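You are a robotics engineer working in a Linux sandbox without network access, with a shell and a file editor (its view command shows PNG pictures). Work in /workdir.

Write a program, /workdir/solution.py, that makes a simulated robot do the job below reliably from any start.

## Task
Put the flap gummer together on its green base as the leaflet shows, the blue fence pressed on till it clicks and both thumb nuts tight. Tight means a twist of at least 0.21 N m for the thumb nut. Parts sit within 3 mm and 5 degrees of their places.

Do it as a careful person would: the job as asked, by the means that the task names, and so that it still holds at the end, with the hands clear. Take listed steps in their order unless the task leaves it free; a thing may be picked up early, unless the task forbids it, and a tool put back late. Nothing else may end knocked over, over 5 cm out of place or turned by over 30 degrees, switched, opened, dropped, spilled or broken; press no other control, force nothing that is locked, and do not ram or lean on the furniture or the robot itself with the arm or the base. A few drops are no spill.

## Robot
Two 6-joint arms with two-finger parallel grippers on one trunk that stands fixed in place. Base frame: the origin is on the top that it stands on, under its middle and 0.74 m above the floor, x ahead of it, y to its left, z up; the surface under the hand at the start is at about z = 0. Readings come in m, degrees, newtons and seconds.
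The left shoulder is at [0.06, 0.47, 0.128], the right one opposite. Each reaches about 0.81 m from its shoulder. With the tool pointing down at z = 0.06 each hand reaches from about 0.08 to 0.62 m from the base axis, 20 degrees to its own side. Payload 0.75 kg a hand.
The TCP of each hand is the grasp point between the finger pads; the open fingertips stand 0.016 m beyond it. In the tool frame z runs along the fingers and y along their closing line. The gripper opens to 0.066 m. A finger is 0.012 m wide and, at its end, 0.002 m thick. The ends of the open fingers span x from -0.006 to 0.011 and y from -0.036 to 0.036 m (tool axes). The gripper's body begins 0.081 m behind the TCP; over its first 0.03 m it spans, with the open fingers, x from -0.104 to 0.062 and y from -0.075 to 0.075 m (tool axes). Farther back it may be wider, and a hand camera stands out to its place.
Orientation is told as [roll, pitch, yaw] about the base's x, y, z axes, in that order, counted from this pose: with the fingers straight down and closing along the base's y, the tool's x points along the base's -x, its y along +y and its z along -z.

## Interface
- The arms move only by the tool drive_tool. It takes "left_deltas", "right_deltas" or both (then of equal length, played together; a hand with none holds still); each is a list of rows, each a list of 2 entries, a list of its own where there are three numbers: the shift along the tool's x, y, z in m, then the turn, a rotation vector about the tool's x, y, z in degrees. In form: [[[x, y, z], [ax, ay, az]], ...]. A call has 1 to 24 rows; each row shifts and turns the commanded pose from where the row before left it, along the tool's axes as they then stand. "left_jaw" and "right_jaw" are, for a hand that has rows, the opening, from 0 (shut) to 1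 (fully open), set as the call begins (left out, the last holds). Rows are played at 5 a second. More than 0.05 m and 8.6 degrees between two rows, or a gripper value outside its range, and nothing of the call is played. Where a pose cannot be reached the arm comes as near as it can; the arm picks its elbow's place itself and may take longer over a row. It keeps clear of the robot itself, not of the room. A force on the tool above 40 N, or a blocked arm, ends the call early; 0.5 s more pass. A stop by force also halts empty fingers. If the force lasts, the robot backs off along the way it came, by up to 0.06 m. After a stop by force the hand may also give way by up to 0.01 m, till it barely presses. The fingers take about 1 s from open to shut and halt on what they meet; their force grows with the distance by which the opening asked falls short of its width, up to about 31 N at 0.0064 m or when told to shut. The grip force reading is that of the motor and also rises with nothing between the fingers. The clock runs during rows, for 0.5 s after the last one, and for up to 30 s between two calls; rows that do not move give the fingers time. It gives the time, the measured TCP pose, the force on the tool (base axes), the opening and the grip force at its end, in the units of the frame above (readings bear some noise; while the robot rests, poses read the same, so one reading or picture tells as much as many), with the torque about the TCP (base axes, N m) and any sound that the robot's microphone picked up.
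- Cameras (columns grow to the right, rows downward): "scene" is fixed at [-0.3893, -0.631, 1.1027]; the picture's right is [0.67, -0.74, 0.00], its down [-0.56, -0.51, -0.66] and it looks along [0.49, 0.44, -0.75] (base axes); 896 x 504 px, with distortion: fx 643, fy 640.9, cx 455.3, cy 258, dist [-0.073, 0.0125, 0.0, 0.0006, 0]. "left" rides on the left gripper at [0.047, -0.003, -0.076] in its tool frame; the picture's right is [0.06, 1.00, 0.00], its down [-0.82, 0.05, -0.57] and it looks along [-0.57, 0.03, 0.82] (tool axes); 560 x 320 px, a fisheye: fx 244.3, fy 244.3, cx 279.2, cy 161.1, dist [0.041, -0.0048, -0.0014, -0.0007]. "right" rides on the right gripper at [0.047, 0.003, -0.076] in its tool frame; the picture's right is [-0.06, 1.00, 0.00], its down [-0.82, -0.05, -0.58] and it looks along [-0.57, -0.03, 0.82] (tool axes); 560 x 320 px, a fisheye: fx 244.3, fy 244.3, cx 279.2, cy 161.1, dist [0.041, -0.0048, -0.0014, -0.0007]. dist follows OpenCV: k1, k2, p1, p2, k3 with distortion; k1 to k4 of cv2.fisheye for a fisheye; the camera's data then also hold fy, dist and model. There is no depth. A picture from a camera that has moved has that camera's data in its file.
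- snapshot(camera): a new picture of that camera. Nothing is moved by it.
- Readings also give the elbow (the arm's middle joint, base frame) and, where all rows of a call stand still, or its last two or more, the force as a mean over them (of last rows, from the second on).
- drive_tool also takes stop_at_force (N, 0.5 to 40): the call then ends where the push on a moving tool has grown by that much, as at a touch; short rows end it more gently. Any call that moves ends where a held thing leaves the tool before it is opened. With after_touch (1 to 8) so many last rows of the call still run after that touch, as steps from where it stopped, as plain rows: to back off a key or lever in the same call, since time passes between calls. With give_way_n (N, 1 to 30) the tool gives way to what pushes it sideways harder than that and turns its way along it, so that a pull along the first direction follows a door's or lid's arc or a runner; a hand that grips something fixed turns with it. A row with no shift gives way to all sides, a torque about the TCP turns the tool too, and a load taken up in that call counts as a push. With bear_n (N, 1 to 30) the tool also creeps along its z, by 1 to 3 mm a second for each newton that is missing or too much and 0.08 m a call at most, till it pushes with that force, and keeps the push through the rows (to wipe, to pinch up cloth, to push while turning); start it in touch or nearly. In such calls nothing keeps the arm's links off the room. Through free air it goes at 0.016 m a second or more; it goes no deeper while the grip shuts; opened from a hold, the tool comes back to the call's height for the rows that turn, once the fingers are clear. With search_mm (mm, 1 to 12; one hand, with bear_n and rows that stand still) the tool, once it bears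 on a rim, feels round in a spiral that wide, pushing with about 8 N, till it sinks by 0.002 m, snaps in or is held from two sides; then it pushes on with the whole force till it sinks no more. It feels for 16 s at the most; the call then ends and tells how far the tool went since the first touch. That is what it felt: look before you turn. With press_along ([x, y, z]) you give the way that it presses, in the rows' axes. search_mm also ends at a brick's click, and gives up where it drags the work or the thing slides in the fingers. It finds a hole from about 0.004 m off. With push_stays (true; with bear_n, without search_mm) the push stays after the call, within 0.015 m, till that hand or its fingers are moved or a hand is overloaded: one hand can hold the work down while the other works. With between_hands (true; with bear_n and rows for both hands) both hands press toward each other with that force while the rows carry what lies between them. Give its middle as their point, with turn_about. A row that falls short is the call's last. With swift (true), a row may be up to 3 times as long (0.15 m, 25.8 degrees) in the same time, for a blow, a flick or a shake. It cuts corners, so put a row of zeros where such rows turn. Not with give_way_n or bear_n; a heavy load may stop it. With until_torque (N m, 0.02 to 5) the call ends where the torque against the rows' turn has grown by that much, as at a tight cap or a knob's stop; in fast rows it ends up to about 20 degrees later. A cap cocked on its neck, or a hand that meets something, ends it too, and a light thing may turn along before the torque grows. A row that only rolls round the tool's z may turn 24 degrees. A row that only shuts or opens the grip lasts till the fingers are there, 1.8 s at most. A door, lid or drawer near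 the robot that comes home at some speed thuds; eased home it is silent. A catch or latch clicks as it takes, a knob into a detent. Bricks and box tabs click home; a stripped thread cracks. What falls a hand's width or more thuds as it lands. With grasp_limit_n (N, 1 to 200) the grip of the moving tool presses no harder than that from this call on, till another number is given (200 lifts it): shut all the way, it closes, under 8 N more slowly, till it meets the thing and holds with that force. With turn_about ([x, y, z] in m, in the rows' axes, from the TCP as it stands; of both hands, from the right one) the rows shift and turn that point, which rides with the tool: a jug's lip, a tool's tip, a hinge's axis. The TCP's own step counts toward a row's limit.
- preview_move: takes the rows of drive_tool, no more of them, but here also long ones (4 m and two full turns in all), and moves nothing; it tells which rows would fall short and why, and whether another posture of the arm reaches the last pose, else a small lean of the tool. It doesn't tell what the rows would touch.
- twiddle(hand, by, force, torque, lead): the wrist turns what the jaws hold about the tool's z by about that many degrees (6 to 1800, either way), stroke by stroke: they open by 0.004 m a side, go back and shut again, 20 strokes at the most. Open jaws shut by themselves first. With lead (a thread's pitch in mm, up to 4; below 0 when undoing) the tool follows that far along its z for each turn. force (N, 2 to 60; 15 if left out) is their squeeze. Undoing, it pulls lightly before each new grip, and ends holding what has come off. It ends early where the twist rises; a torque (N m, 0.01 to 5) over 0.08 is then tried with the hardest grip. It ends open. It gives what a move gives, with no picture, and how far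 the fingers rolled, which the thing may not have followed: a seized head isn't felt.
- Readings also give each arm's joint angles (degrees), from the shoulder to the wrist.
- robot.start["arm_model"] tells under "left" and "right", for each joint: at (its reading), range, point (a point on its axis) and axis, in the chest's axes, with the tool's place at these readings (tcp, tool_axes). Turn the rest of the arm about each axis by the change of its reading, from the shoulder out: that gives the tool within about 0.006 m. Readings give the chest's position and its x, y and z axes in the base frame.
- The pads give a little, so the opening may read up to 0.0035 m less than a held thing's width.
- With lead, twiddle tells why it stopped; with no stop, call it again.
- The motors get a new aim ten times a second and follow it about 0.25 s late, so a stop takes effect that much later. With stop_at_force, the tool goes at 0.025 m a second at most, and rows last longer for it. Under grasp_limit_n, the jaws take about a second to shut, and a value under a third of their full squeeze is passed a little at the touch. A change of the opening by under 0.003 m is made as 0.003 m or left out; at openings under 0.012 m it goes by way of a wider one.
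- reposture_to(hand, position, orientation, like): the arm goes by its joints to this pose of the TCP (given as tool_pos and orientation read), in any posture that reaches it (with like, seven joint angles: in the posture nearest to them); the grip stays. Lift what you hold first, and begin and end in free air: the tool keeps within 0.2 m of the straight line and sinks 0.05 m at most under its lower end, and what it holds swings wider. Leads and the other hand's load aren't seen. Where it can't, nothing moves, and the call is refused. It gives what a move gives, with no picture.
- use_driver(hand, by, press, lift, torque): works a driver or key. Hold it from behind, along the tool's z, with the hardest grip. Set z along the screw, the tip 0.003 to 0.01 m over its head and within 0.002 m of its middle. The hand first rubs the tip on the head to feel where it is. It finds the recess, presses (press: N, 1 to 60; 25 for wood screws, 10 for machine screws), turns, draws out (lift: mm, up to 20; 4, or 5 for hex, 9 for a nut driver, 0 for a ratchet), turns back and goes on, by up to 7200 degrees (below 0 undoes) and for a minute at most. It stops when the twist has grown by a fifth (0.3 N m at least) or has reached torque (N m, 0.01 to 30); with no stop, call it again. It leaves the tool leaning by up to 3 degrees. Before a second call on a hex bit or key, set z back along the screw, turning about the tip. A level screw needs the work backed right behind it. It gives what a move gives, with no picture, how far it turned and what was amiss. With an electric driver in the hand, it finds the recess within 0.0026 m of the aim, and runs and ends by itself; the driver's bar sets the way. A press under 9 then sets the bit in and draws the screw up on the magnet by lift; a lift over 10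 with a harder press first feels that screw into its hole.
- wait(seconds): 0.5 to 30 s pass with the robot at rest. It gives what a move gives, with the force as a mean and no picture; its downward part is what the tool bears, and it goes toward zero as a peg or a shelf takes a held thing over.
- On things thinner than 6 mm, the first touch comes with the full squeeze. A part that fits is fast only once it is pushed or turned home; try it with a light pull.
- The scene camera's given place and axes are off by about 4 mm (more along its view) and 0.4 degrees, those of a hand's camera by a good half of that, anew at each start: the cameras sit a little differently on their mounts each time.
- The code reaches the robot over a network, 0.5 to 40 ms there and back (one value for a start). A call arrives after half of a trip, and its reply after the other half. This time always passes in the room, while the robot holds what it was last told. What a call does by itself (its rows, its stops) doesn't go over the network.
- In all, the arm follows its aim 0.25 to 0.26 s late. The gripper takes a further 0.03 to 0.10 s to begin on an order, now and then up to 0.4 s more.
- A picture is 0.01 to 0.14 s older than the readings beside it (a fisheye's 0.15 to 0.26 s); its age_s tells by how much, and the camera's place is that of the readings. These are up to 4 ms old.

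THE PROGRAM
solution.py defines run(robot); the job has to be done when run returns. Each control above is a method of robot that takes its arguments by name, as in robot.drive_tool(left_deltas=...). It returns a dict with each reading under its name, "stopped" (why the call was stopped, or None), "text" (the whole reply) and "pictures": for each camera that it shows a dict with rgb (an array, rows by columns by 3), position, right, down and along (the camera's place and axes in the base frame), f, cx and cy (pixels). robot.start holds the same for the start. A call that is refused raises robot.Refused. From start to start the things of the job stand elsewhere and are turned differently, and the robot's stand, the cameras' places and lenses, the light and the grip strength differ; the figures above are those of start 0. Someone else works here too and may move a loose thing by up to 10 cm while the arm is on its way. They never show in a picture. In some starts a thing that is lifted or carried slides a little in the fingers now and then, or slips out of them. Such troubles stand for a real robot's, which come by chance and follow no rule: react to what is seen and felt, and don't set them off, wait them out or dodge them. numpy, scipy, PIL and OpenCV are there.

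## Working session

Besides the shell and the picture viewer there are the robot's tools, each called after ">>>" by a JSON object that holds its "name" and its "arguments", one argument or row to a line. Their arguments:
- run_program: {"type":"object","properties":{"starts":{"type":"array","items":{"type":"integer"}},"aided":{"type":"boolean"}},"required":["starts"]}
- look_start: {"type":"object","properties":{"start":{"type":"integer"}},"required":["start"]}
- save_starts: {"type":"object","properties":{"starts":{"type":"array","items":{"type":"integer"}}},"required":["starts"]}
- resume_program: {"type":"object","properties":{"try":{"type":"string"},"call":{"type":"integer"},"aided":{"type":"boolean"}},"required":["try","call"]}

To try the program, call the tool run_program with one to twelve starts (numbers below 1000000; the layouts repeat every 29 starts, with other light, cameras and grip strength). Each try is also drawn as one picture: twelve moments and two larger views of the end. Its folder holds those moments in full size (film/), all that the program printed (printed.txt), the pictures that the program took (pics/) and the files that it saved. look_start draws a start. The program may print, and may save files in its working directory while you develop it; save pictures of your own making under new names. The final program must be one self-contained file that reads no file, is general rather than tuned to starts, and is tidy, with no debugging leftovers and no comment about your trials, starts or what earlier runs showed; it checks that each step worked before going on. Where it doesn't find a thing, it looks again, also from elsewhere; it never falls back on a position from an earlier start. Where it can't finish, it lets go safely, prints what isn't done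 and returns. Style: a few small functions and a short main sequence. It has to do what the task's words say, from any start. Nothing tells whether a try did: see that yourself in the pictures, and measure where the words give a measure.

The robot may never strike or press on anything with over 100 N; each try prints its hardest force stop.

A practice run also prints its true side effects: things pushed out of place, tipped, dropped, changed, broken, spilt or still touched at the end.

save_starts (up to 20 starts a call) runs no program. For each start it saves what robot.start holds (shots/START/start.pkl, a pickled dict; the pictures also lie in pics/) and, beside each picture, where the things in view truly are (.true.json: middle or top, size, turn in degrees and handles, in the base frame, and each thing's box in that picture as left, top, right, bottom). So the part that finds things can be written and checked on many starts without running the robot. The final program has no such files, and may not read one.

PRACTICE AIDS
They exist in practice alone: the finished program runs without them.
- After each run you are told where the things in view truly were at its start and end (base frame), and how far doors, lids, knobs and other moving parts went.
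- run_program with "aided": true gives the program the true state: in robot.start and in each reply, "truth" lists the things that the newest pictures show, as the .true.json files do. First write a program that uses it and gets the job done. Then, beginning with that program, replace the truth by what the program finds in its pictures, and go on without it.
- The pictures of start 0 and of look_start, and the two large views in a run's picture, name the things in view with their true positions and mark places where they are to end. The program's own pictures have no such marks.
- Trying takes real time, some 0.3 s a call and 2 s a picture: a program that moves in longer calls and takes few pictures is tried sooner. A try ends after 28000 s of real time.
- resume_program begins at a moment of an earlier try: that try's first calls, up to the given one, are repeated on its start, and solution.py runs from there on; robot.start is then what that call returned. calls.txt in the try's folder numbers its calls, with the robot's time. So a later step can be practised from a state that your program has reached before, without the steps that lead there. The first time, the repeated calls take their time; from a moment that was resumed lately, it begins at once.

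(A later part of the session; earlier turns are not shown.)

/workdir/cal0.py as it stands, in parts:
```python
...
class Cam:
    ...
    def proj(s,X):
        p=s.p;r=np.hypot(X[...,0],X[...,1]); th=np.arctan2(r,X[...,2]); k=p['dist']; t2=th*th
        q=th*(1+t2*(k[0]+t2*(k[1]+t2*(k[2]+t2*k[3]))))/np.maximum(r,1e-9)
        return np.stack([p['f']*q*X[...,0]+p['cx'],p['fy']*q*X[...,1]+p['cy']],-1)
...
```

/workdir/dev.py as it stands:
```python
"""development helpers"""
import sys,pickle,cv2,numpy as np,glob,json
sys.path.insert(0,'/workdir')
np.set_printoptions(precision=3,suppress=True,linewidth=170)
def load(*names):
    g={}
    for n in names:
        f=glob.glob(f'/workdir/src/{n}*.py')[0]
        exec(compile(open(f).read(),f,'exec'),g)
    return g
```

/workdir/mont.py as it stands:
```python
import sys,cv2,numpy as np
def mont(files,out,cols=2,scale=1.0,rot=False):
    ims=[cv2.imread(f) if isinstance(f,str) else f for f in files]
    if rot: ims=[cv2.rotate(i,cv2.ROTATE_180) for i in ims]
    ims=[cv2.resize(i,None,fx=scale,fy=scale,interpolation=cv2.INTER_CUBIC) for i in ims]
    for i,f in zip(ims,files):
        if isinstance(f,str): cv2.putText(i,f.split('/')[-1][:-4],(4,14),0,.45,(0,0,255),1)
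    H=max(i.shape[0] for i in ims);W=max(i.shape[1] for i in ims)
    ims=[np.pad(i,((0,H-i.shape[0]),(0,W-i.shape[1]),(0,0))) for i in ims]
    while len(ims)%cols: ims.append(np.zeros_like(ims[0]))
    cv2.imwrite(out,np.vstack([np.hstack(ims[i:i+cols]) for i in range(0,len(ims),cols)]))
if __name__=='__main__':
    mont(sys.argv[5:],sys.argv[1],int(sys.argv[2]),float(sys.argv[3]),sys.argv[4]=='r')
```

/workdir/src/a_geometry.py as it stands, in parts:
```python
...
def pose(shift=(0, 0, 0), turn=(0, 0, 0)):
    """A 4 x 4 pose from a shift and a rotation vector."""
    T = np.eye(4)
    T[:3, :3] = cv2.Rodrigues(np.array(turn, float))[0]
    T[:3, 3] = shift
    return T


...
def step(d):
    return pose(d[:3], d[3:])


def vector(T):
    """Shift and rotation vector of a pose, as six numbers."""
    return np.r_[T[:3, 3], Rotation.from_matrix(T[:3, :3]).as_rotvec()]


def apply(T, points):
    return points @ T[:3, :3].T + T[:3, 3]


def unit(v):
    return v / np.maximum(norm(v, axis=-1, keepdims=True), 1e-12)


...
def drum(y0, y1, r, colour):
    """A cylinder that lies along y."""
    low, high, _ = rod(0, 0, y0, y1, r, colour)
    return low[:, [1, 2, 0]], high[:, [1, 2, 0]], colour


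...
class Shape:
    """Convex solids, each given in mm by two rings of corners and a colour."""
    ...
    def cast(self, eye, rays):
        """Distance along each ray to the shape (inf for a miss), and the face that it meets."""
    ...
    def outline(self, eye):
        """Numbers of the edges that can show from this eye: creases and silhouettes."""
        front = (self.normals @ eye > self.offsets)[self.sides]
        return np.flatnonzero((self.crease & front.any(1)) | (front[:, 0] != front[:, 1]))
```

View /workdir/v/a.png

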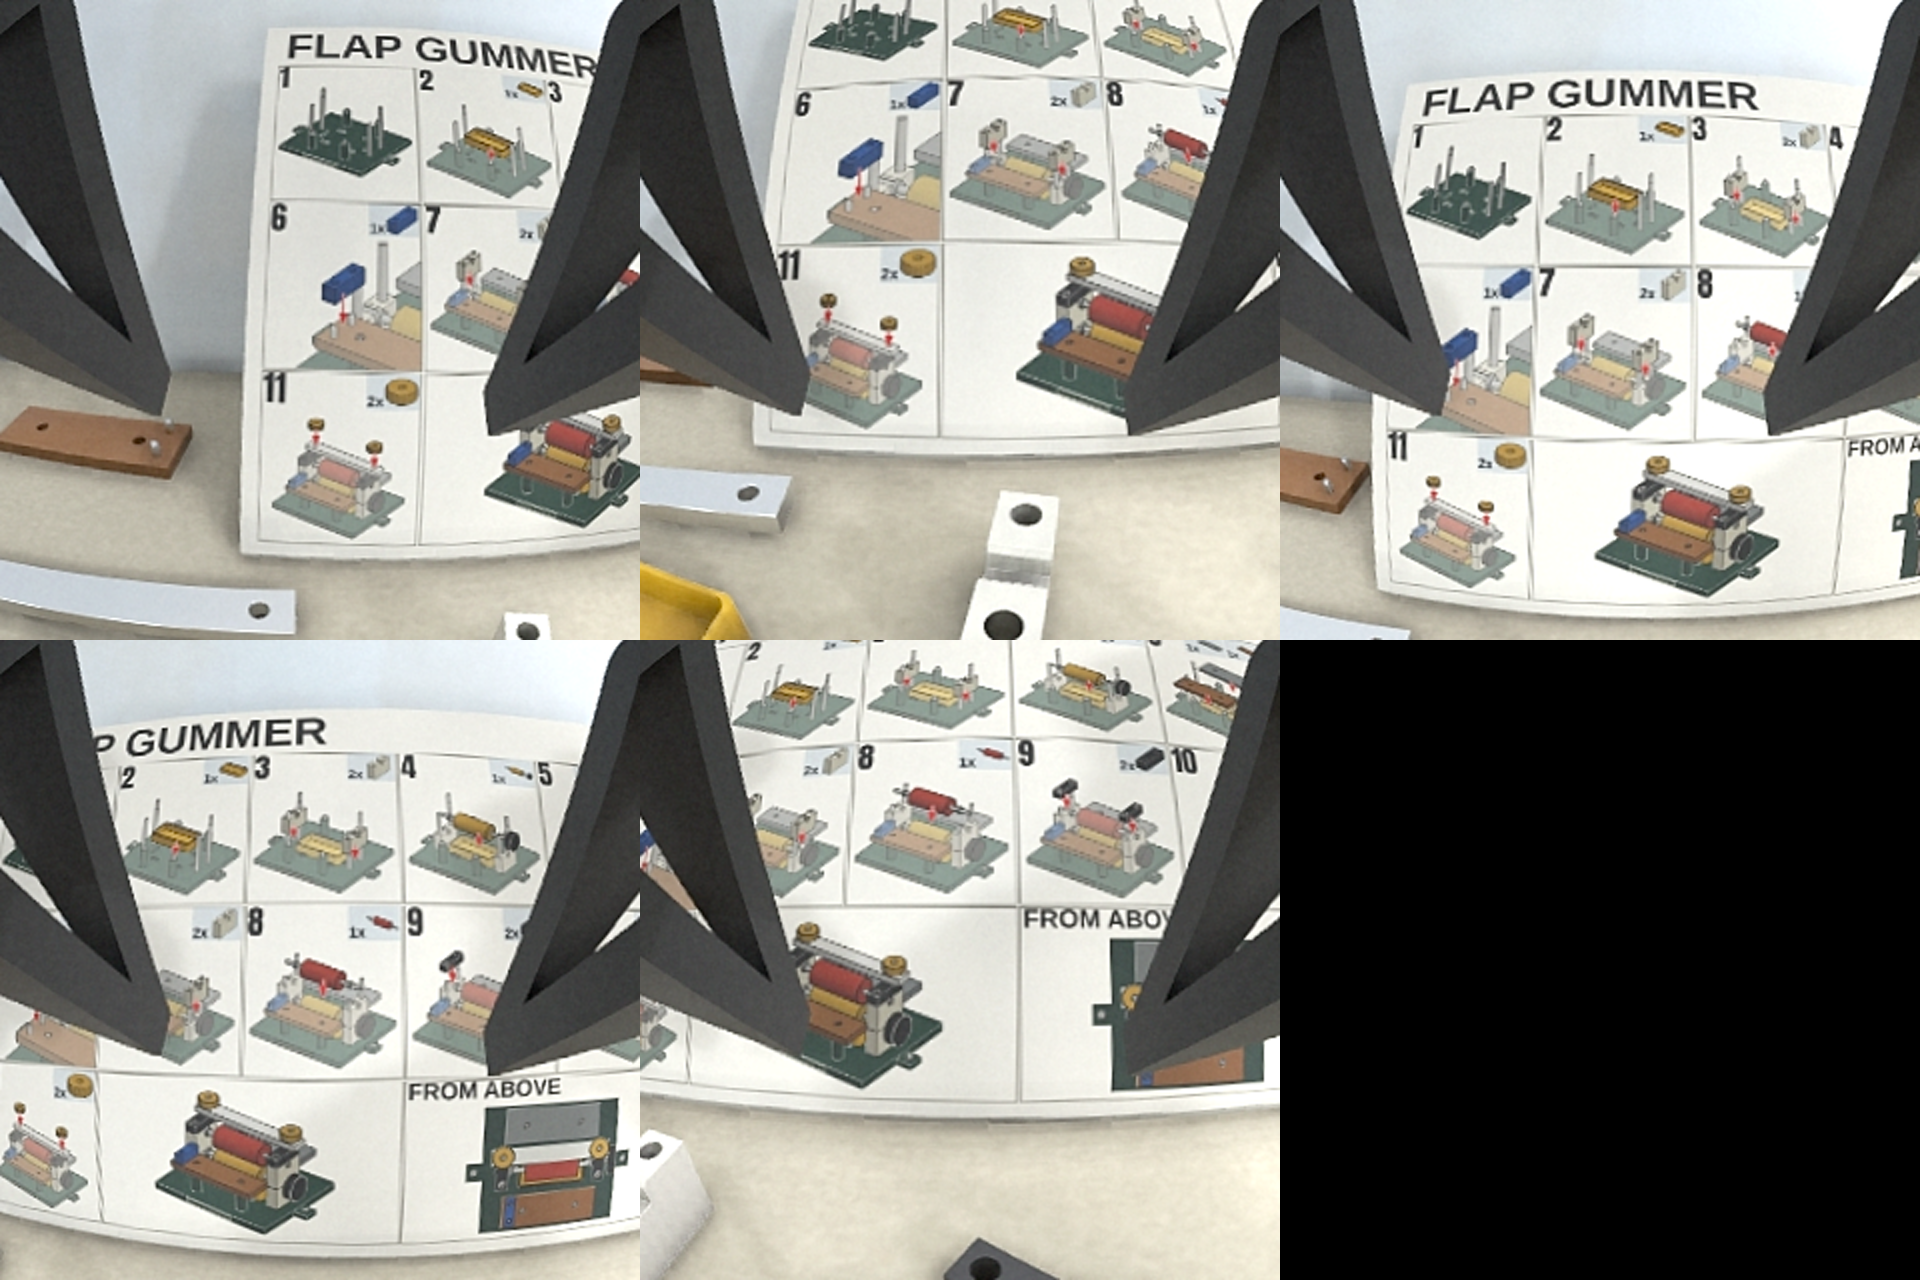

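View /workdir/v/b.png

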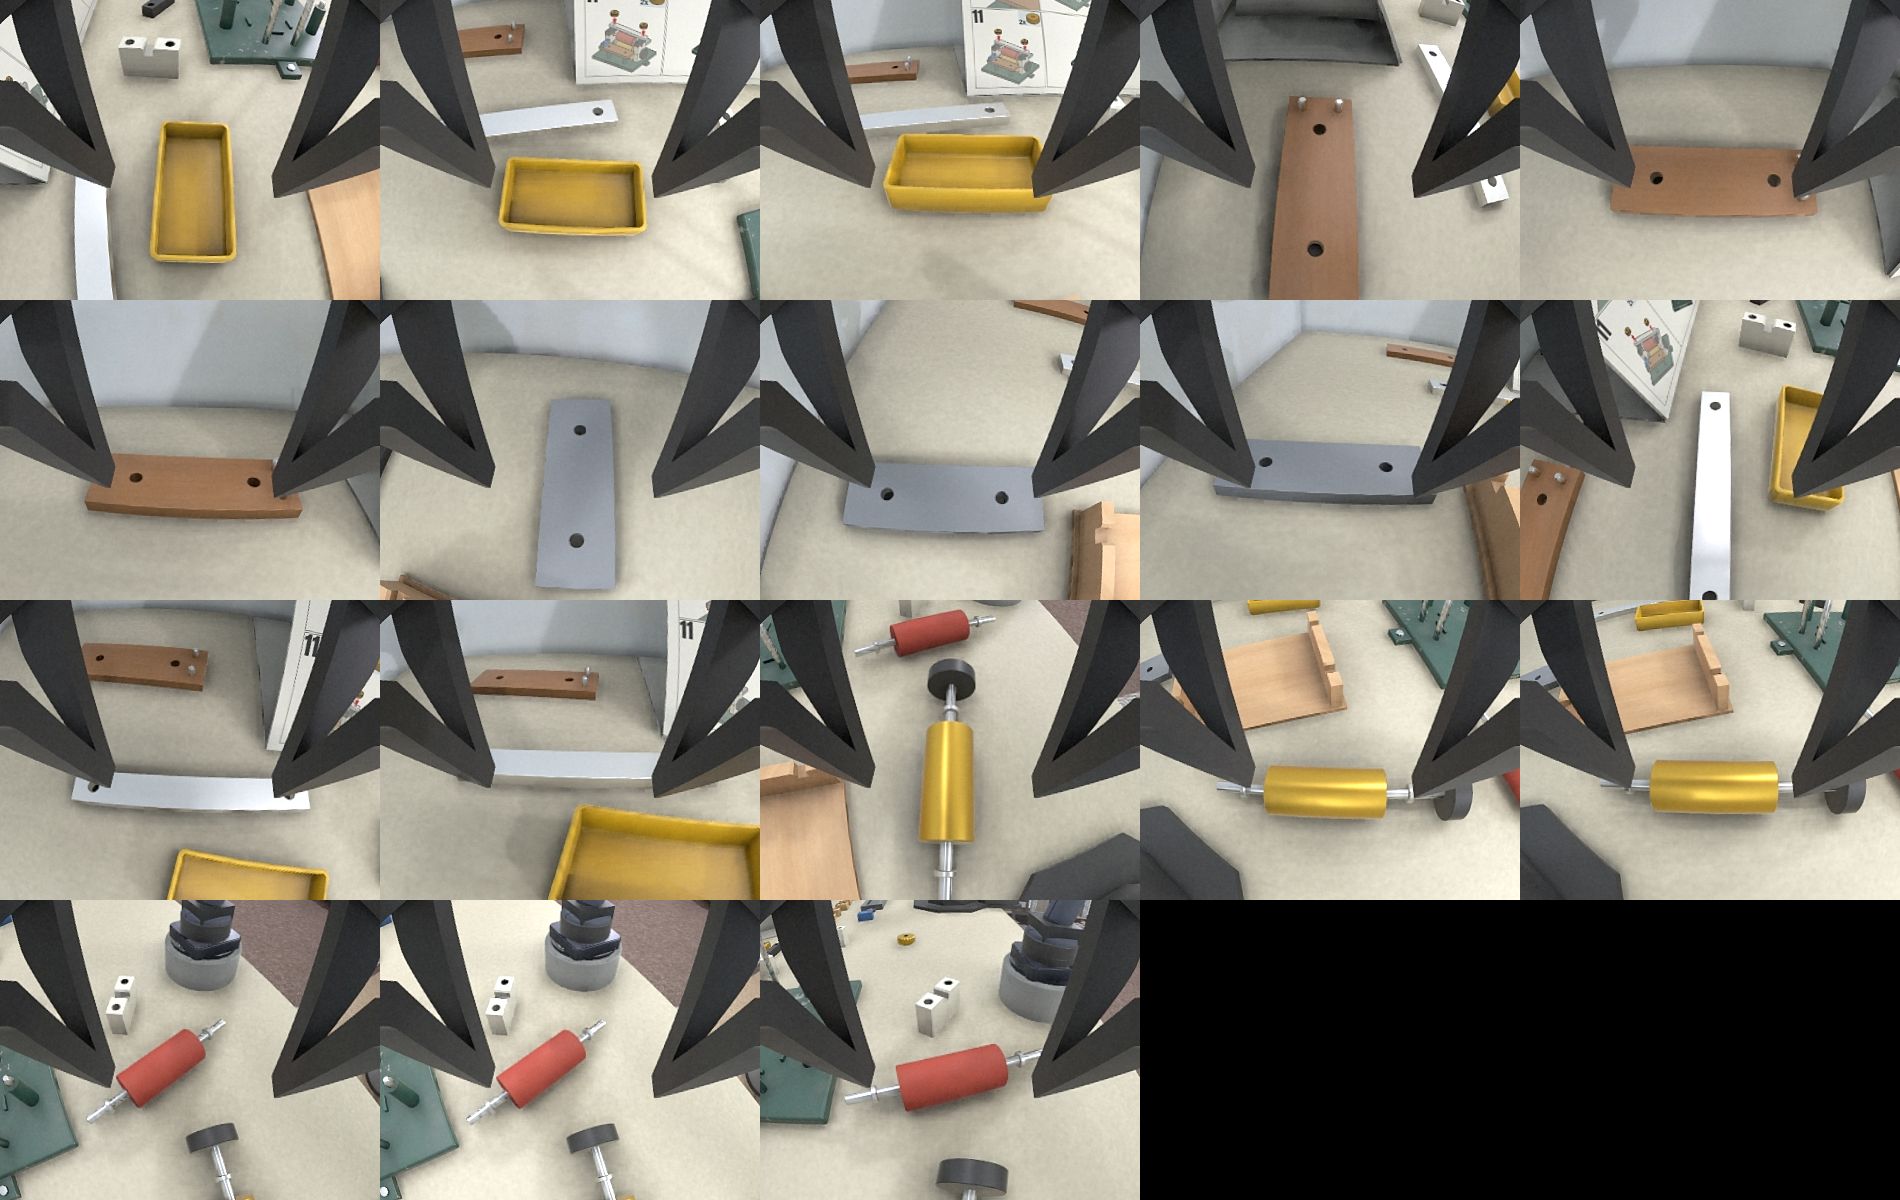

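```bash
cd /workdir; cat > t.py <<'EOF'
from dev import *
from mont import mont
LOG=pickle.load(open('runs/006_start27/log.pkl','rb'))
print([l['r']['right_width'] for l in LOG[:5]],[l['r']['right_grasp_force'] for l in LOG[:5]])
g=lambda l:(255*(l['pic']['rgb'][...,::-1]/200.).clip(0,1)**.55).astype(np.uint8)
mont([g(LOG[i]) for i in (0,2,3,4)],'v/a.png',2,1.7,False)
EOF
python3 t.py
```

```text
[0.066, 0.0502, 0.033, 0.0158, 0.0] [0.0, 0.1, 0.0, 0.0, 25.6]
```

View /workdir/v/a.png

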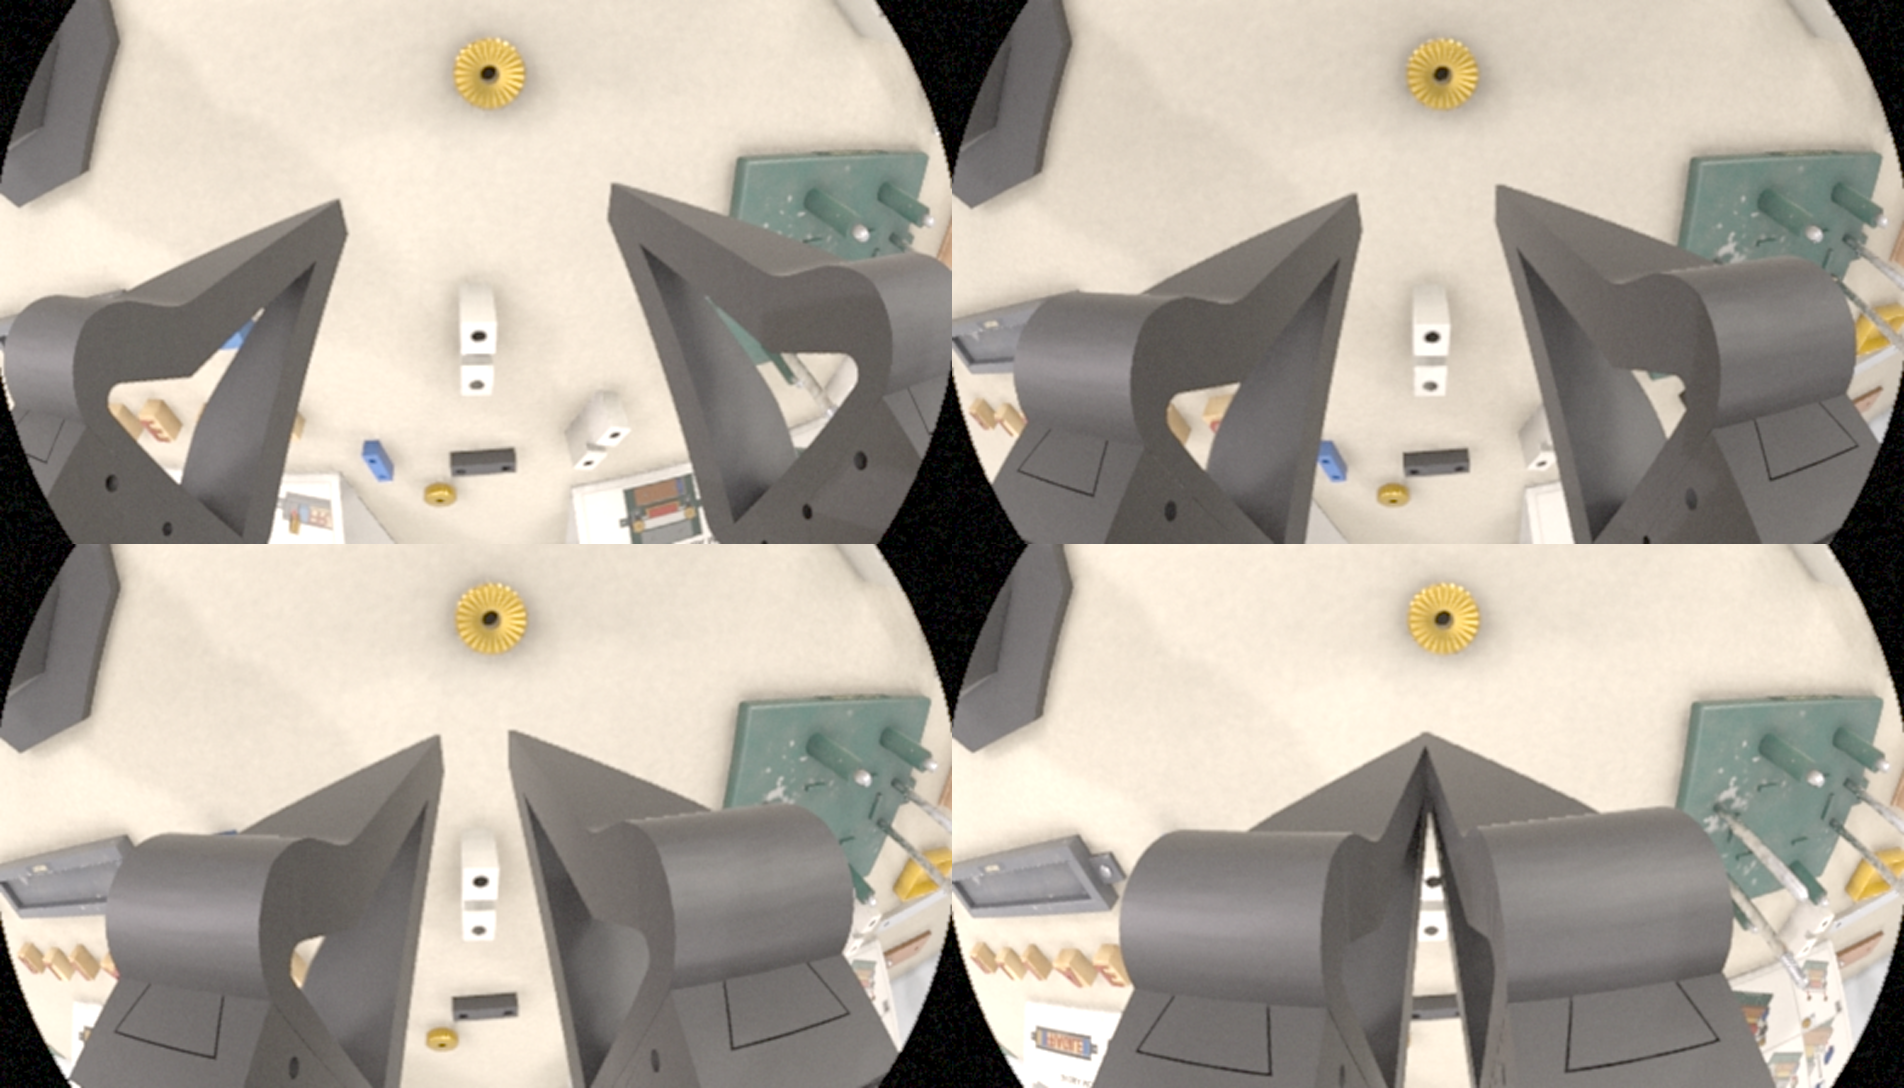

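```bash
cd /workdir; cat > t.py <<'EOF'
from cal0 import *
LOG=pickle.load(open('runs/006_start27/log.pkl','rb'))
R0=np.diag([-1.,1,-1])
def tool(r,h):
    T=np.eye(4);T[:3,:3]=Rotation.from_euler('xyz',r[h+'_orientation'],degrees=True).as_matrix()@R0;T[:3,3]=r[h+'_tool_pos'];return T
for l in LOG[:3]+LOG[5:7]:
    c=Cam(l['pic']); M=inv(tool(l['r'],l['h']))@c.T; print(l['h'],M[:3,3]*1000,np.degrees(vector(M)[3:]))
c=Cam(LOG[0]['pic']); M=inv(tool(LOG[0]['r'],'right'))@c.T
W=[.066,.033,.0158,0]
obs=dict(A=[(0,-1,340,199),(1,-1,1357,194),(2,-1,439,736),(0,1,612,183),(1,1,1497,185),(2,1,510,730)],
B=[(0,-1,347,233),(1,-1,1361,229),(2,-1,443,771),(0,1,608,218),(1,1,1496,220),(2,1,509,765)],
C=[(0,-1,185,303),(1,-1,1235,302),(2,-1,348,845),(0,1,775,273),(1,1,1615,282),(2,1,592,832)],
top=[(0,-1,125,297),(1,-1,1185,297),(2,-1,315,839),(0,1,830,266),(1,1,1660,274),(2,1,625,823)],
nose=[(0,-1,75,370),(1,-1,1130,385),(2,-1,259,930),(0,1,892,345),(1,1,1720,360),(2,1,675,920)],
noseo=[(0,-1,5,360),(1,-1,1015,365),(2,-1,106,912),(3,-1,1120,912),(1,1,1855,335),(2,1,853,890),(3,1,1732,895)],
topo=[(1,-1,1060,293),(2,-1,150,836),(3,-1,1170,831),(1,1,1790,257),(2,1,790,803),(3,1,1665,807)],
hole=[(0,-1,111,483),(1,-1,1170,510),(2,-1,293,1067),(0,1,860,460),(1,1,1691,499),(2,1,655,1060)],
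win=[(0,-1,316,261),(1,-1,1339,259),(2,-1,427,802),(0,1,640,245),(1,1,1517,248),(2,1,526,793)],
root=[(0,-1,245,538),(0,1,735,523)],
sq=[(1,-1,1018,470),(2,-1,116,1031),(3,-1,1138,1051),(1,1,1858,446),(2,1,849,1013),(3,1,1719,1040)])
for k,o in obs.items():
    def f(x):
        return np.concatenate([c.proj(apply(inv(M),np.array([x[0],s*(x[1]+W[i]/2)+x[3],x[2]])))-((np.array([u%952,v%544])+.5)/1.7-.5) for i,s,u,v in o])
    s=least_squares(f,[0,0,0,0],x_scale=.001); print(k,s.x*1000,np.std(s.fun).round(2))
EOF
python3 t.py
```

```text
right [ 46.979   2.974 -75.307] [-26.868 -28.518  90.227]
right [ 46.852   2.861 -75.394] [-26.84  -28.409  90.213]
right [ 47.054   2.759 -75.196] [-26.804 -28.463  90.269]
left [ 46.45   -2.261 -75.729] [-28.03  -26.37   83.661]
left [ 46.725  -2.443 -75.659] [-28.055 -26.392  83.676]
A [ 7.474  0.535 16.569  0.515] 0.38
B [-1.611  0.335 15.553  0.351] 0.42
C [ 18.515   6.229 -38.394   0.641] 0.93
top [ 25.613   6.136 -46.62    0.832] 0.94
nose [ 23.954   7.958 -56.679   0.556] 1.41
noseo [ 25.31   24.985 -57.046   0.704] 2.22
topo [ 27.896  22.542 -48.206   0.153] 1.93
hole [ 11.647   8.11  -62.633   0.436] 0.23
win [ 0.817  2.482 -1.759  0.409] 0.61
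root [ -5.602  -0.372 -59.809   1.234] 0.01
sq [ 20.883  20.871 -66.281   0.763] 0.98
```

```bash
cd /workdir; cat > src/c_vision.py <<'EOF'

# ---------------------------------------------------------------- pictures

class View:
    """A picture, scaled so that the table reads (1, 1, 1), with its camera and what hides parts of it."""

    def __init__(self, picture, camera, hiding=()):
        self.pose, self.hiding = camera, list(hiding)
        self.focal = np.array([picture['f'], picture['fy']])
        self.centre = np.array([picture['cx'], picture['cy']])
        self.dist, self.fisheye = np.array(picture['dist'], float), picture['model'] == 'fisheye'
        self.rgb = picture['rgb']
        self.size = np.array(self.rgb.shape[1::-1])
        self.image = self.rgb.astype(np.float32) / self.table_colour()
        self.slopes = {}

    def lens(self, square):
        k = self.dist if self.fisheye else np.r_[self.dist[[0, 1, 4]], 0]
        return 1 + square * (k[0] + square * (k[1] + square * (k[2] + square * k[3])))

    def project(self, points):
        """Pixels of points in the room."""
        X = (points - self.pose[:3, 3]) @ self.pose[:3, :3]
        r = np.hypot(X[..., 0], X[..., 1]) + 1e-9
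        off_axis = np.minimum(np.arctan2(r, X[..., 2]), 1.5 if self.fisheye else 1.0)
        a = off_axis if self.fisheye else np.tan(off_axis)
        return X[..., :2] * (a * self.lens(a * a) / r)[..., None] * self.focal + self.centre

    def rays(self, pixels):
        m = (pixels - self.centre) / self.focal
        a = r = norm(m, axis=-1) + 1e-9
        for _ in range(4):
            a = r / self.lens(np.minimum(a * a, 2.2))
        a = a if self.fisheye else np.arctan(a)
        return np.concatenate([m * (np.sin(a) / r)[..., None], np.cos(a)[..., None]], -1) @ self.pose[:3, :3].T

    def ground(self, pixels, z=0.0):
        """Where the rays of these pixels meet the level z."""
        rays, eye = self.rays(pixels), self.pose[:3, 3]
        return eye + rays * ((z - eye[2]) / np.minimum(rays[..., 2], -0.02))[..., None]

    def inside(self, pixels, margin=3):
        within = ((pixels >= margin) & (pixels < self.size - 1 - margin)).all(-1)
        return within & (norm(pixels - self.centre, axis=-1) < 276 - margin) if self.fisheye else within

    def grid(self, gap):
        return np.stack(np.meshgrid(*(np.arange(0, n, gap) for n in self.size)), -1)

    def table_colour(self):
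        spots = self.ground(self.grid(4))
        rgb = self.rgb[::4, ::4].astype(np.float32) + 1
        tint = rgb[..., 2] / rgb[..., 0]
        likely = (abs(spots[..., 0] - 0.27) < 0.33) & (abs(spots[..., 1]) < 0.7) & (tint > 0.62) & (tint < 1.0)
        likely &= rgb[..., 1] > 0.62 * np.percentile(rgb[..., 1], 92)
        return np.median(rgb[likely] if likely.sum() > 50 else rgb.reshape(-1, 3), axis=0)

    def slope(self, blur):
        """Colour gradients along the columns and rows, scaled to the height of a step."""
        if blur not in self.slopes:
            soft = cv2.GaussianBlur(self.image, (0, 0), blur) * np.hypot(blur, 1.3) * 2.5 / 8
            self.slopes[blur] = np.stack([cv2.Sobel(soft, -1, 1, 0), cv2.Sobel(soft, -1, 0, 1)], 2)
        return self.slopes[blur]

    def trace(self, rays, bodies):
        """For each ray: the distance to the nearest body, that body's number, its colour and its normal."""
        depth, which = np.full(len(rays), np.inf), np.full(len(rays), -1)
        colour, normal = np.tile(COLOURS['table'], (len(rays), 1)), np.tile(UP, (len(rays), 1))
        for index, (shape, T) in enumerate(bodies):
            d, face = shape.cast(apply(inv(T), self.pose[:3, 3]), rays @ T[:3, :3])
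            hit = d < depth
            depth[hit], which[hit] = d[hit], index
            colour[hit] = np.array([COLOURS[name] for name in shape.colours])[shape.owner[face[hit]]]
            normal[hit] = shape.normals[face[hit]] @ T[:3, :3].T
        colour[:, :3] *= 0.68 + 0.32 * normal[:, 2:]
        return depth, which, colour, normal


class Edges:
    """Points along the visible edges of some bodies, with the step in colour to expect across each."""

    def __init__(self, view, bodies, around=(), gap=2.5, most=900):
        eye = view.pose[:3, 3]
        ends = np.vstack([apply(T, shape.ends[shape.outline(apply(inv(T), eye))]) for shape, T in bodies])
        tips = view.project(ends)
        length = np.minimum(norm(tips[:, 1] - tips[:, 0], axis=1), 500)
        total = np.r_[0, np.cumsum(length)]
        marks = np.arange(gap / 2, total[-1], max(gap, total[-1] / most / 3))
        i = np.searchsorted(total, marks) - 1
        along = ends[i, 1] - ends[i, 0]
        points = ends[i, 0] + along * ((marks - total[i]) / length[i])[:, None]
        keep = view.inside(view.project(points))
        points, along = points[keep], along[keep]
        pixels = view.project(points)
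        across = unit(view.project(points + 1e-3 * along) - pixels)[:, ::-1] * [1, -1]
        rays = view.rays(pixels + np.array([0, -1, 1])[:, None, None] * across).reshape(-1, 3)
        depth, which, colour, normal = (a.reshape(3, len(points), *a.shape[1:])
                                        for a in view.trace(rays, [*bodies, *around]))
        distance = norm(points - eye, axis=1)
        ours = (which >= 0) & (which < len(bodies))
        keep = (depth[0] > distance - 1.2 * MM) & ours[1:].any(0) & (ours | (depth > distance - 4 * MM)).all(0)
        change = colour[2, :, :3] - colour[1, :, :3]
        keep &= (norm(change, axis=1) > 0.12) | ((normal[1] * normal[2]).sum(1) < 0.7) | (colour[1, :, 3] != colour[2, :, 3])
        for margin in (-3, 3):
            keep[keep] = view.trace(view.rays(pixels[keep] + margin * across[keep]), view.hiding)[1] < 0
        self.points, self.pixels, self.across = points[keep], pixels[keep], across[keep]
        self.height = norm(change[keep], axis=1)
        self.expected = unit(change[keep])
        self.sure = np.minimum(self.height / 0.25, 1) * colour[1:, keep, 3].min(0)

    def response(self, steps):
        """How well measured colour steps (edge by sample by 3) fit the expected ones."""
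        signed = (steps * self.expected[:, None]).sum(-1)
        return self.sure[:, None] * signed + (1 - self.sure[:, None]) * norm(steps, axis=-1)

    def motion(self, view, frame):
        """Pixel shifts of the points for each of the six small motions of a frame."""
        local = apply(inv(frame), self.points)
        moved = [view.project(apply(frame @ step(d), local)) for d in np.eye(6) * 1e-5]
        return (np.stack(moved, -1) - self.pixels[..., None]) / 1e-5

    def match(self, view, reach):
        """Distance across each edge to the step that fits best, and that step's height."""
        offsets = np.arange(-reach - 0.5, reach + 0.51, 0.5)
        where = (self.pixels[:, None] + offsets[:, None] * self.across[:, None]).astype(np.float32)
        slopes = view.slope(0.8)
        steps = sum(cv2.remap(slopes[:, :, k], where, None, cv2.INTER_CUBIC) * self.across[:, k, None, None]
                    for k in (0, 1))
        g = np.maximum(self.response(steps), 0)
        before, here, after = g[:, :-2], g[:, 1:-1], g[:, 2:]
        peaks = ((here >= before) & (here > after)) * here
        best = (np.sqrt(peaks) * np.exp(-0.8 * (offsets[1:-1] / reach) ** 2)).argmax(1)
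        fine = 0.25 * (before - after) / np.minimum(before - 2 * here + after, -1e-6)
        rows = np.arange(len(best))
        return offsets[1:-1][best] + np.clip(fine[rows, best], -0.3, 0.3), peaks[rows, best]


class Fit:
    """A fitted pose, with its information matrix and the share and number of edge points that agree."""

    def __init__(self, T, information=np.zeros((6, 6)), share=0.0, count=0):
        self.pose, self.information, self.share, self.count = T, information, share, count


def search_edges(view, edges, frame, spread):
    """The small motion of a frame that lays the edges best on the picture, by sampling ever more narrowly."""
    random = np.random.default_rng(0)
    pick = np.sort(random.permutation(len(edges.points))[:260])
    motion, sure = edges.motion(view, frame)[pick], edges.sure[pick, None]
    height, across = edges.height[pick, None], edges.across[pick]
    mean, root = np.zeros(6), np.diag(spread)
    for count in (1500, 700, 400, 300, 300):
        blur = np.clip(np.median(norm(motion @ root, axis=(1, 2))) / 4, 1, 4).round()
        tries = np.vstack([mean, mean + random.normal(size=(count, 6)) @ root.T])
        at = edges.pixels[pick, :, None] + motion @ tries.T
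        u, v = (np.clip(at[:, k] + 0.5, 0, view.size[k] - 1).astype(int) for k in (0, 1))
        steps = np.einsum('ptkc,pk->ptc', view.slope(blur)[v, u], across.astype(np.float32))
        signed = np.einsum('ptc,pc->pt', steps, edges.expected[pick])
        response = sure * signed + (1 - sure) * norm(steps, axis=-1)
        weight = np.sqrt(height + 0.1)
        score = (weight * np.tanh(1.5 * response / (height + 0.15))).sum(0) / weight.sum()
        score -= 0.004 * ((tries / spread) ** 2).sum(1)
        best = tries[np.argsort(-score)[:count // 40]]
        mean = best[:3].mean(0)
        root = np.linalg.cholesky(0.9 * np.cov(best.T) + 0.1 * root @ root.T)
    return best[0]


def fit_pose(view, bodies, spread, around=(), frame=None, coarse=True):
    """Move bodies together till their edges lie on the picture. spread: how far off the frame may be."""
    first = frame = bodies[0][1] if frame is None else frame
    spread, result = np.array(spread, float), Fit(frame)
    for reach in ((None, 3.5, 2.5, 2.0) if coarse else (3.5, 2.5, 2.0)):
        edges = Edges(view, [(shape, frame @ inv(first) @ T) for shape, T in bodies], around)
        if len(edges.points) < 12:
            return Fit(first)
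        if reach is None:
            frame = frame @ step(search_edges(view, edges, frame, spread))
            continue
        offset, height = edges.match(view, reach)
        slope = np.einsum('pk,pkm->pm', edges.across, edges.motion(view, frame))
        weight, change = np.clip((height - 0.025) / 0.2, 0, 1), np.zeros(6)
        prior, gone = np.diag(spread ** -2), vector(inv(first) @ frame)
        for _ in range(8):
            robust = weight / (1 + ((offset - slope @ change) / (0.22 * reach)) ** 2)
            information = slope.T @ (slope * robust[:, None])
            change = np.linalg.solve(information + prior, slope.T @ (robust * offset) - prior @ gone)
        frame = frame @ step(change)
        agree = (abs(offset - slope @ change) < 1.0) & (height > 0.03 + 0.15 * edges.height * edges.sure)
        result = Fit(frame, information, np.average(agree, weights=edges.sure + 0.2), agree.sum())
    return result

EOF
cat > src/b_parts.py <<'EOF'

# Brightness against the table (red, green, blue), and how far it can be relied on.
COLOURS = {
    'table': (1.0, 1.0, 1.0, 1.0), 'hole': (0.22, 0.21, 0.21, 0.9), 'green': (0.36, 0.5, 0.54, 1.0),
    'white': (1.17, 1.2, 1.3, 0.8), 'black': (0.25, 0.25, 0.3, 1.0), 'blue': (0.3, 0.52, 1.1, 1.0),
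    'yellow': (1.0, 0.78, 0.25, 1.0), 'brass': (1.0, 0.78, 0.22, 0.95), 'red': (0.9, 0.33, 0.33, 1.0),
    'brown': (0.82, 0.55, 0.42, 1.0), 'grey': (0.68, 0.74, 0.92, 0.9), 'alloy': (1.0, 1.06, 1.28, 0.5),
    'steel': (0.9, 0.93, 1.0, 0.2), 'wood': (1.12, 0.9, 0.72, 0.9), 'finger': (0.24, 0.24, 0.27, 0.99),
}
EOF
cat > cal1.py <<'EOF'
from dev import *
globals().update(load('a_','b_','c_'))
from mont import mont
R0=np.diag([-1.,1,-1])
def tool(r,h):
    T=np.eye(4);T[:3,:3]=Rotation.from_euler('xyz',r[h+'_orientation'],degrees=True).as_matrix()@R0;T[:3,3]=r[h+'_tool_pos'];return T
def campose(p):
    u,_,v=np.linalg.svd(np.array([p['right'],p['down'],p['along']]).T); T=np.eye(4); T[:3,:3]=u@v; T[:3,3]=p['position']; return T
def fingers(w,xa=7.5,xb=-1.6,ty=1.0,zt=16,xc=19,yc=5,yd=24,xe=-5,ye=1,bx=15,bz=-54,br=12.5,b0=7,b1=23,root=True):
    S=[]
    for s in(1,-1):
        y=lambda v:s*(w*500+v)
        S.append(([(xa,y(0),zt),(xa,y(ty),zt),(xb,y(ty),zt),(xb,y(0),zt)],[(xc,y(yc),-45),(xc,y(yd),-45),(xe,y(yd),-45),(xe,y(ye),-45)],'finger'))
        lo,hi,_=drum(y(b0),y(b1),br,'finger'); S.append((lo+[bx,0,bz],hi+[bx,0,bz],'finger'))
        if root: S.append(box(xe-2,21,y(ye+1),y(b1+2),-80,-45,'finger'))
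    return Shape(*S)
def mkview(l,hide=True):
    h=l['h']; return View(l['pic'],campose(l['pic']),[(fingers(l['r'][h+'_width']),tool(l['r'],h))] if hide else [])
def draw(v,items,k=3,crop=None,around=()):
    im=cv2.resize((200*v.image[...,::-1].clip(0,1.35)**.7).astype(np.uint8),None,fx=k,fy=k,interpolation=cv2.INTER_CUBIC)
    uv=Edges(v,items,around,gap=2,most=3000).pixels
    for p in (uv+.5)*k-.5: cv2.circle(im,tuple((p*16).round().astype(int)),12 if k>1.5 else 6,(0,0,255),-1,cv2.LINE_AA,4)
    if crop is not None and len(uv):
        lo=(np.maximum(uv.min(0)-crop,0)*k).astype(int); hi=((uv.max(0)+crop)*k).astype(int); im=im[lo[1]:hi[1],lo[0]:hi[0]]
    return cv2.rotate(im,cv2.ROTATE_180) if v.fisheye else im
def calib(make,g,fixed,views,Ts,Ls=(4,3,3,2.5,2,2,2,2),free_from=1,ps=.003,rs=.03,args=None):
    """geometry + poses; moves edge points by nearest edge"""
    keys=[k for k in g if k not in fixed]; g=dict(g); Ts=list(Ts); args=args or [()]*len(views)
    for it,L in enumerate(Ls):
        rowsJ=[];rowsr=[]; ks=keys if it>=free_from else []; M=len(ks)+6*len(views); cache={}
        for ci,(v,T) in enumerate(zip(views,Ts)):
            if args[ci] not in cache: cache[args[ci]]=(make(*args[ci],**g),[make(*args[ci],**{**g,k:g[k]+.02}) for k in ks])
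            sh,shs=cache[args[ci]]
            E=Edges(v,[(sh,T)]); r,hh=E.match(v,L); X=apply(inv(T),E.points)
            A=sh.ends[:,0];D=sh.ends[:,1]-A; f=(((X[:,None]-A)*D).sum(2)/((D*D).sum(1)+1e-18)).clip(0,1); e=norm(A+f[...,None]*D-X[:,None],axis=2).argmin(1); f=f[np.arange(len(e)),e][:,None]
            J=np.zeros((len(e),M))
            for a,s2 in enumerate(shs): J[:,a]=((v.project(apply(T,s2.ends[e,0]*(1-f)+s2.ends[e,1]*f))-E.pixels)*E.across).sum(1)/.02
            J[:,len(ks)+6*ci:len(ks)+6*ci+6]=np.einsum('pk,pkm->pm',E.across,E.motion(v,T))
            rowsJ.append(J);rowsr.append(np.c_[r,np.clip((hh-.025)/.2,0,1)])
        J=np.vstack(rowsJ);r,w=np.vstack(rowsr).T; x=np.zeros(M)
        P=np.diag(np.r_[[1/.7**2]*len(ks),np.tile(np.r_[[1/ps**2]*3,[1/rs**2]*3],len(views))])
        for _ in range(8):
            ww=w/(1+((r-J@x)/(L/4))**2); x=np.linalg.solve(J.T@(J*ww[:,None])+P,J.T@(ww*r))
        for a,k in enumerate(ks): g[k]+=x[a]
        Ts=[T@step(x[len(ks)+6*i:len(ks)+6*i+6]) for i,T in enumerate(Ts)]
    print({k:round(float(v),2) for k,v in g.items()},'med',np.median(abs(r[w>0.3])).round(2))
    return g,Ts
EOF
cat > t.py <<'EOF'
from cal1 import *
LOG=pickle.load(open('runs/006_start27/log.pkl','rb'))
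V=[mkview(l,False) for l in LOG[:5]]; Ts=[tool(l['r'],'right')@pose((0,.0005,0)) for l in LOG[:5]]; A=[(l['r']['right_width'],) for l in LOG[:5]]
g=dict(xa=7.5,xb=-1.6,ty=1.0,zt=16,xc=19,yc=5,yd=24,xe=-5,ye=1,bx=15,bz=-54,br=12.5,b0=7,b1=23)
g,Ts=calib(fingers,g,['zt'],V,Ts,Ls=(12,12,10,8,8,6,6,4,4,3,3),free_from=0,ps=1e-6,rs=1e-6,args=A)
mont([draw(V[i],[(fingers(*A[i],**g),Ts[i])],1.6) for i in(0,2,3,4)],'v/a.png',2)
EOF
python3 t.py
```

```text
{'xa': 8.26, 'xb': -1.59, 'ty': 0.81, 'zt': 16.0, 'xc': 20.69, 'yc': 4.38, 'yd': 26.91, 'xe': -19.05, 'ye': 3.86, 'bx': 18.16, 'bz': -51.25, 'br': 9.75, 'b0': 6.14, 'b1': 24.23} med 0.76
```

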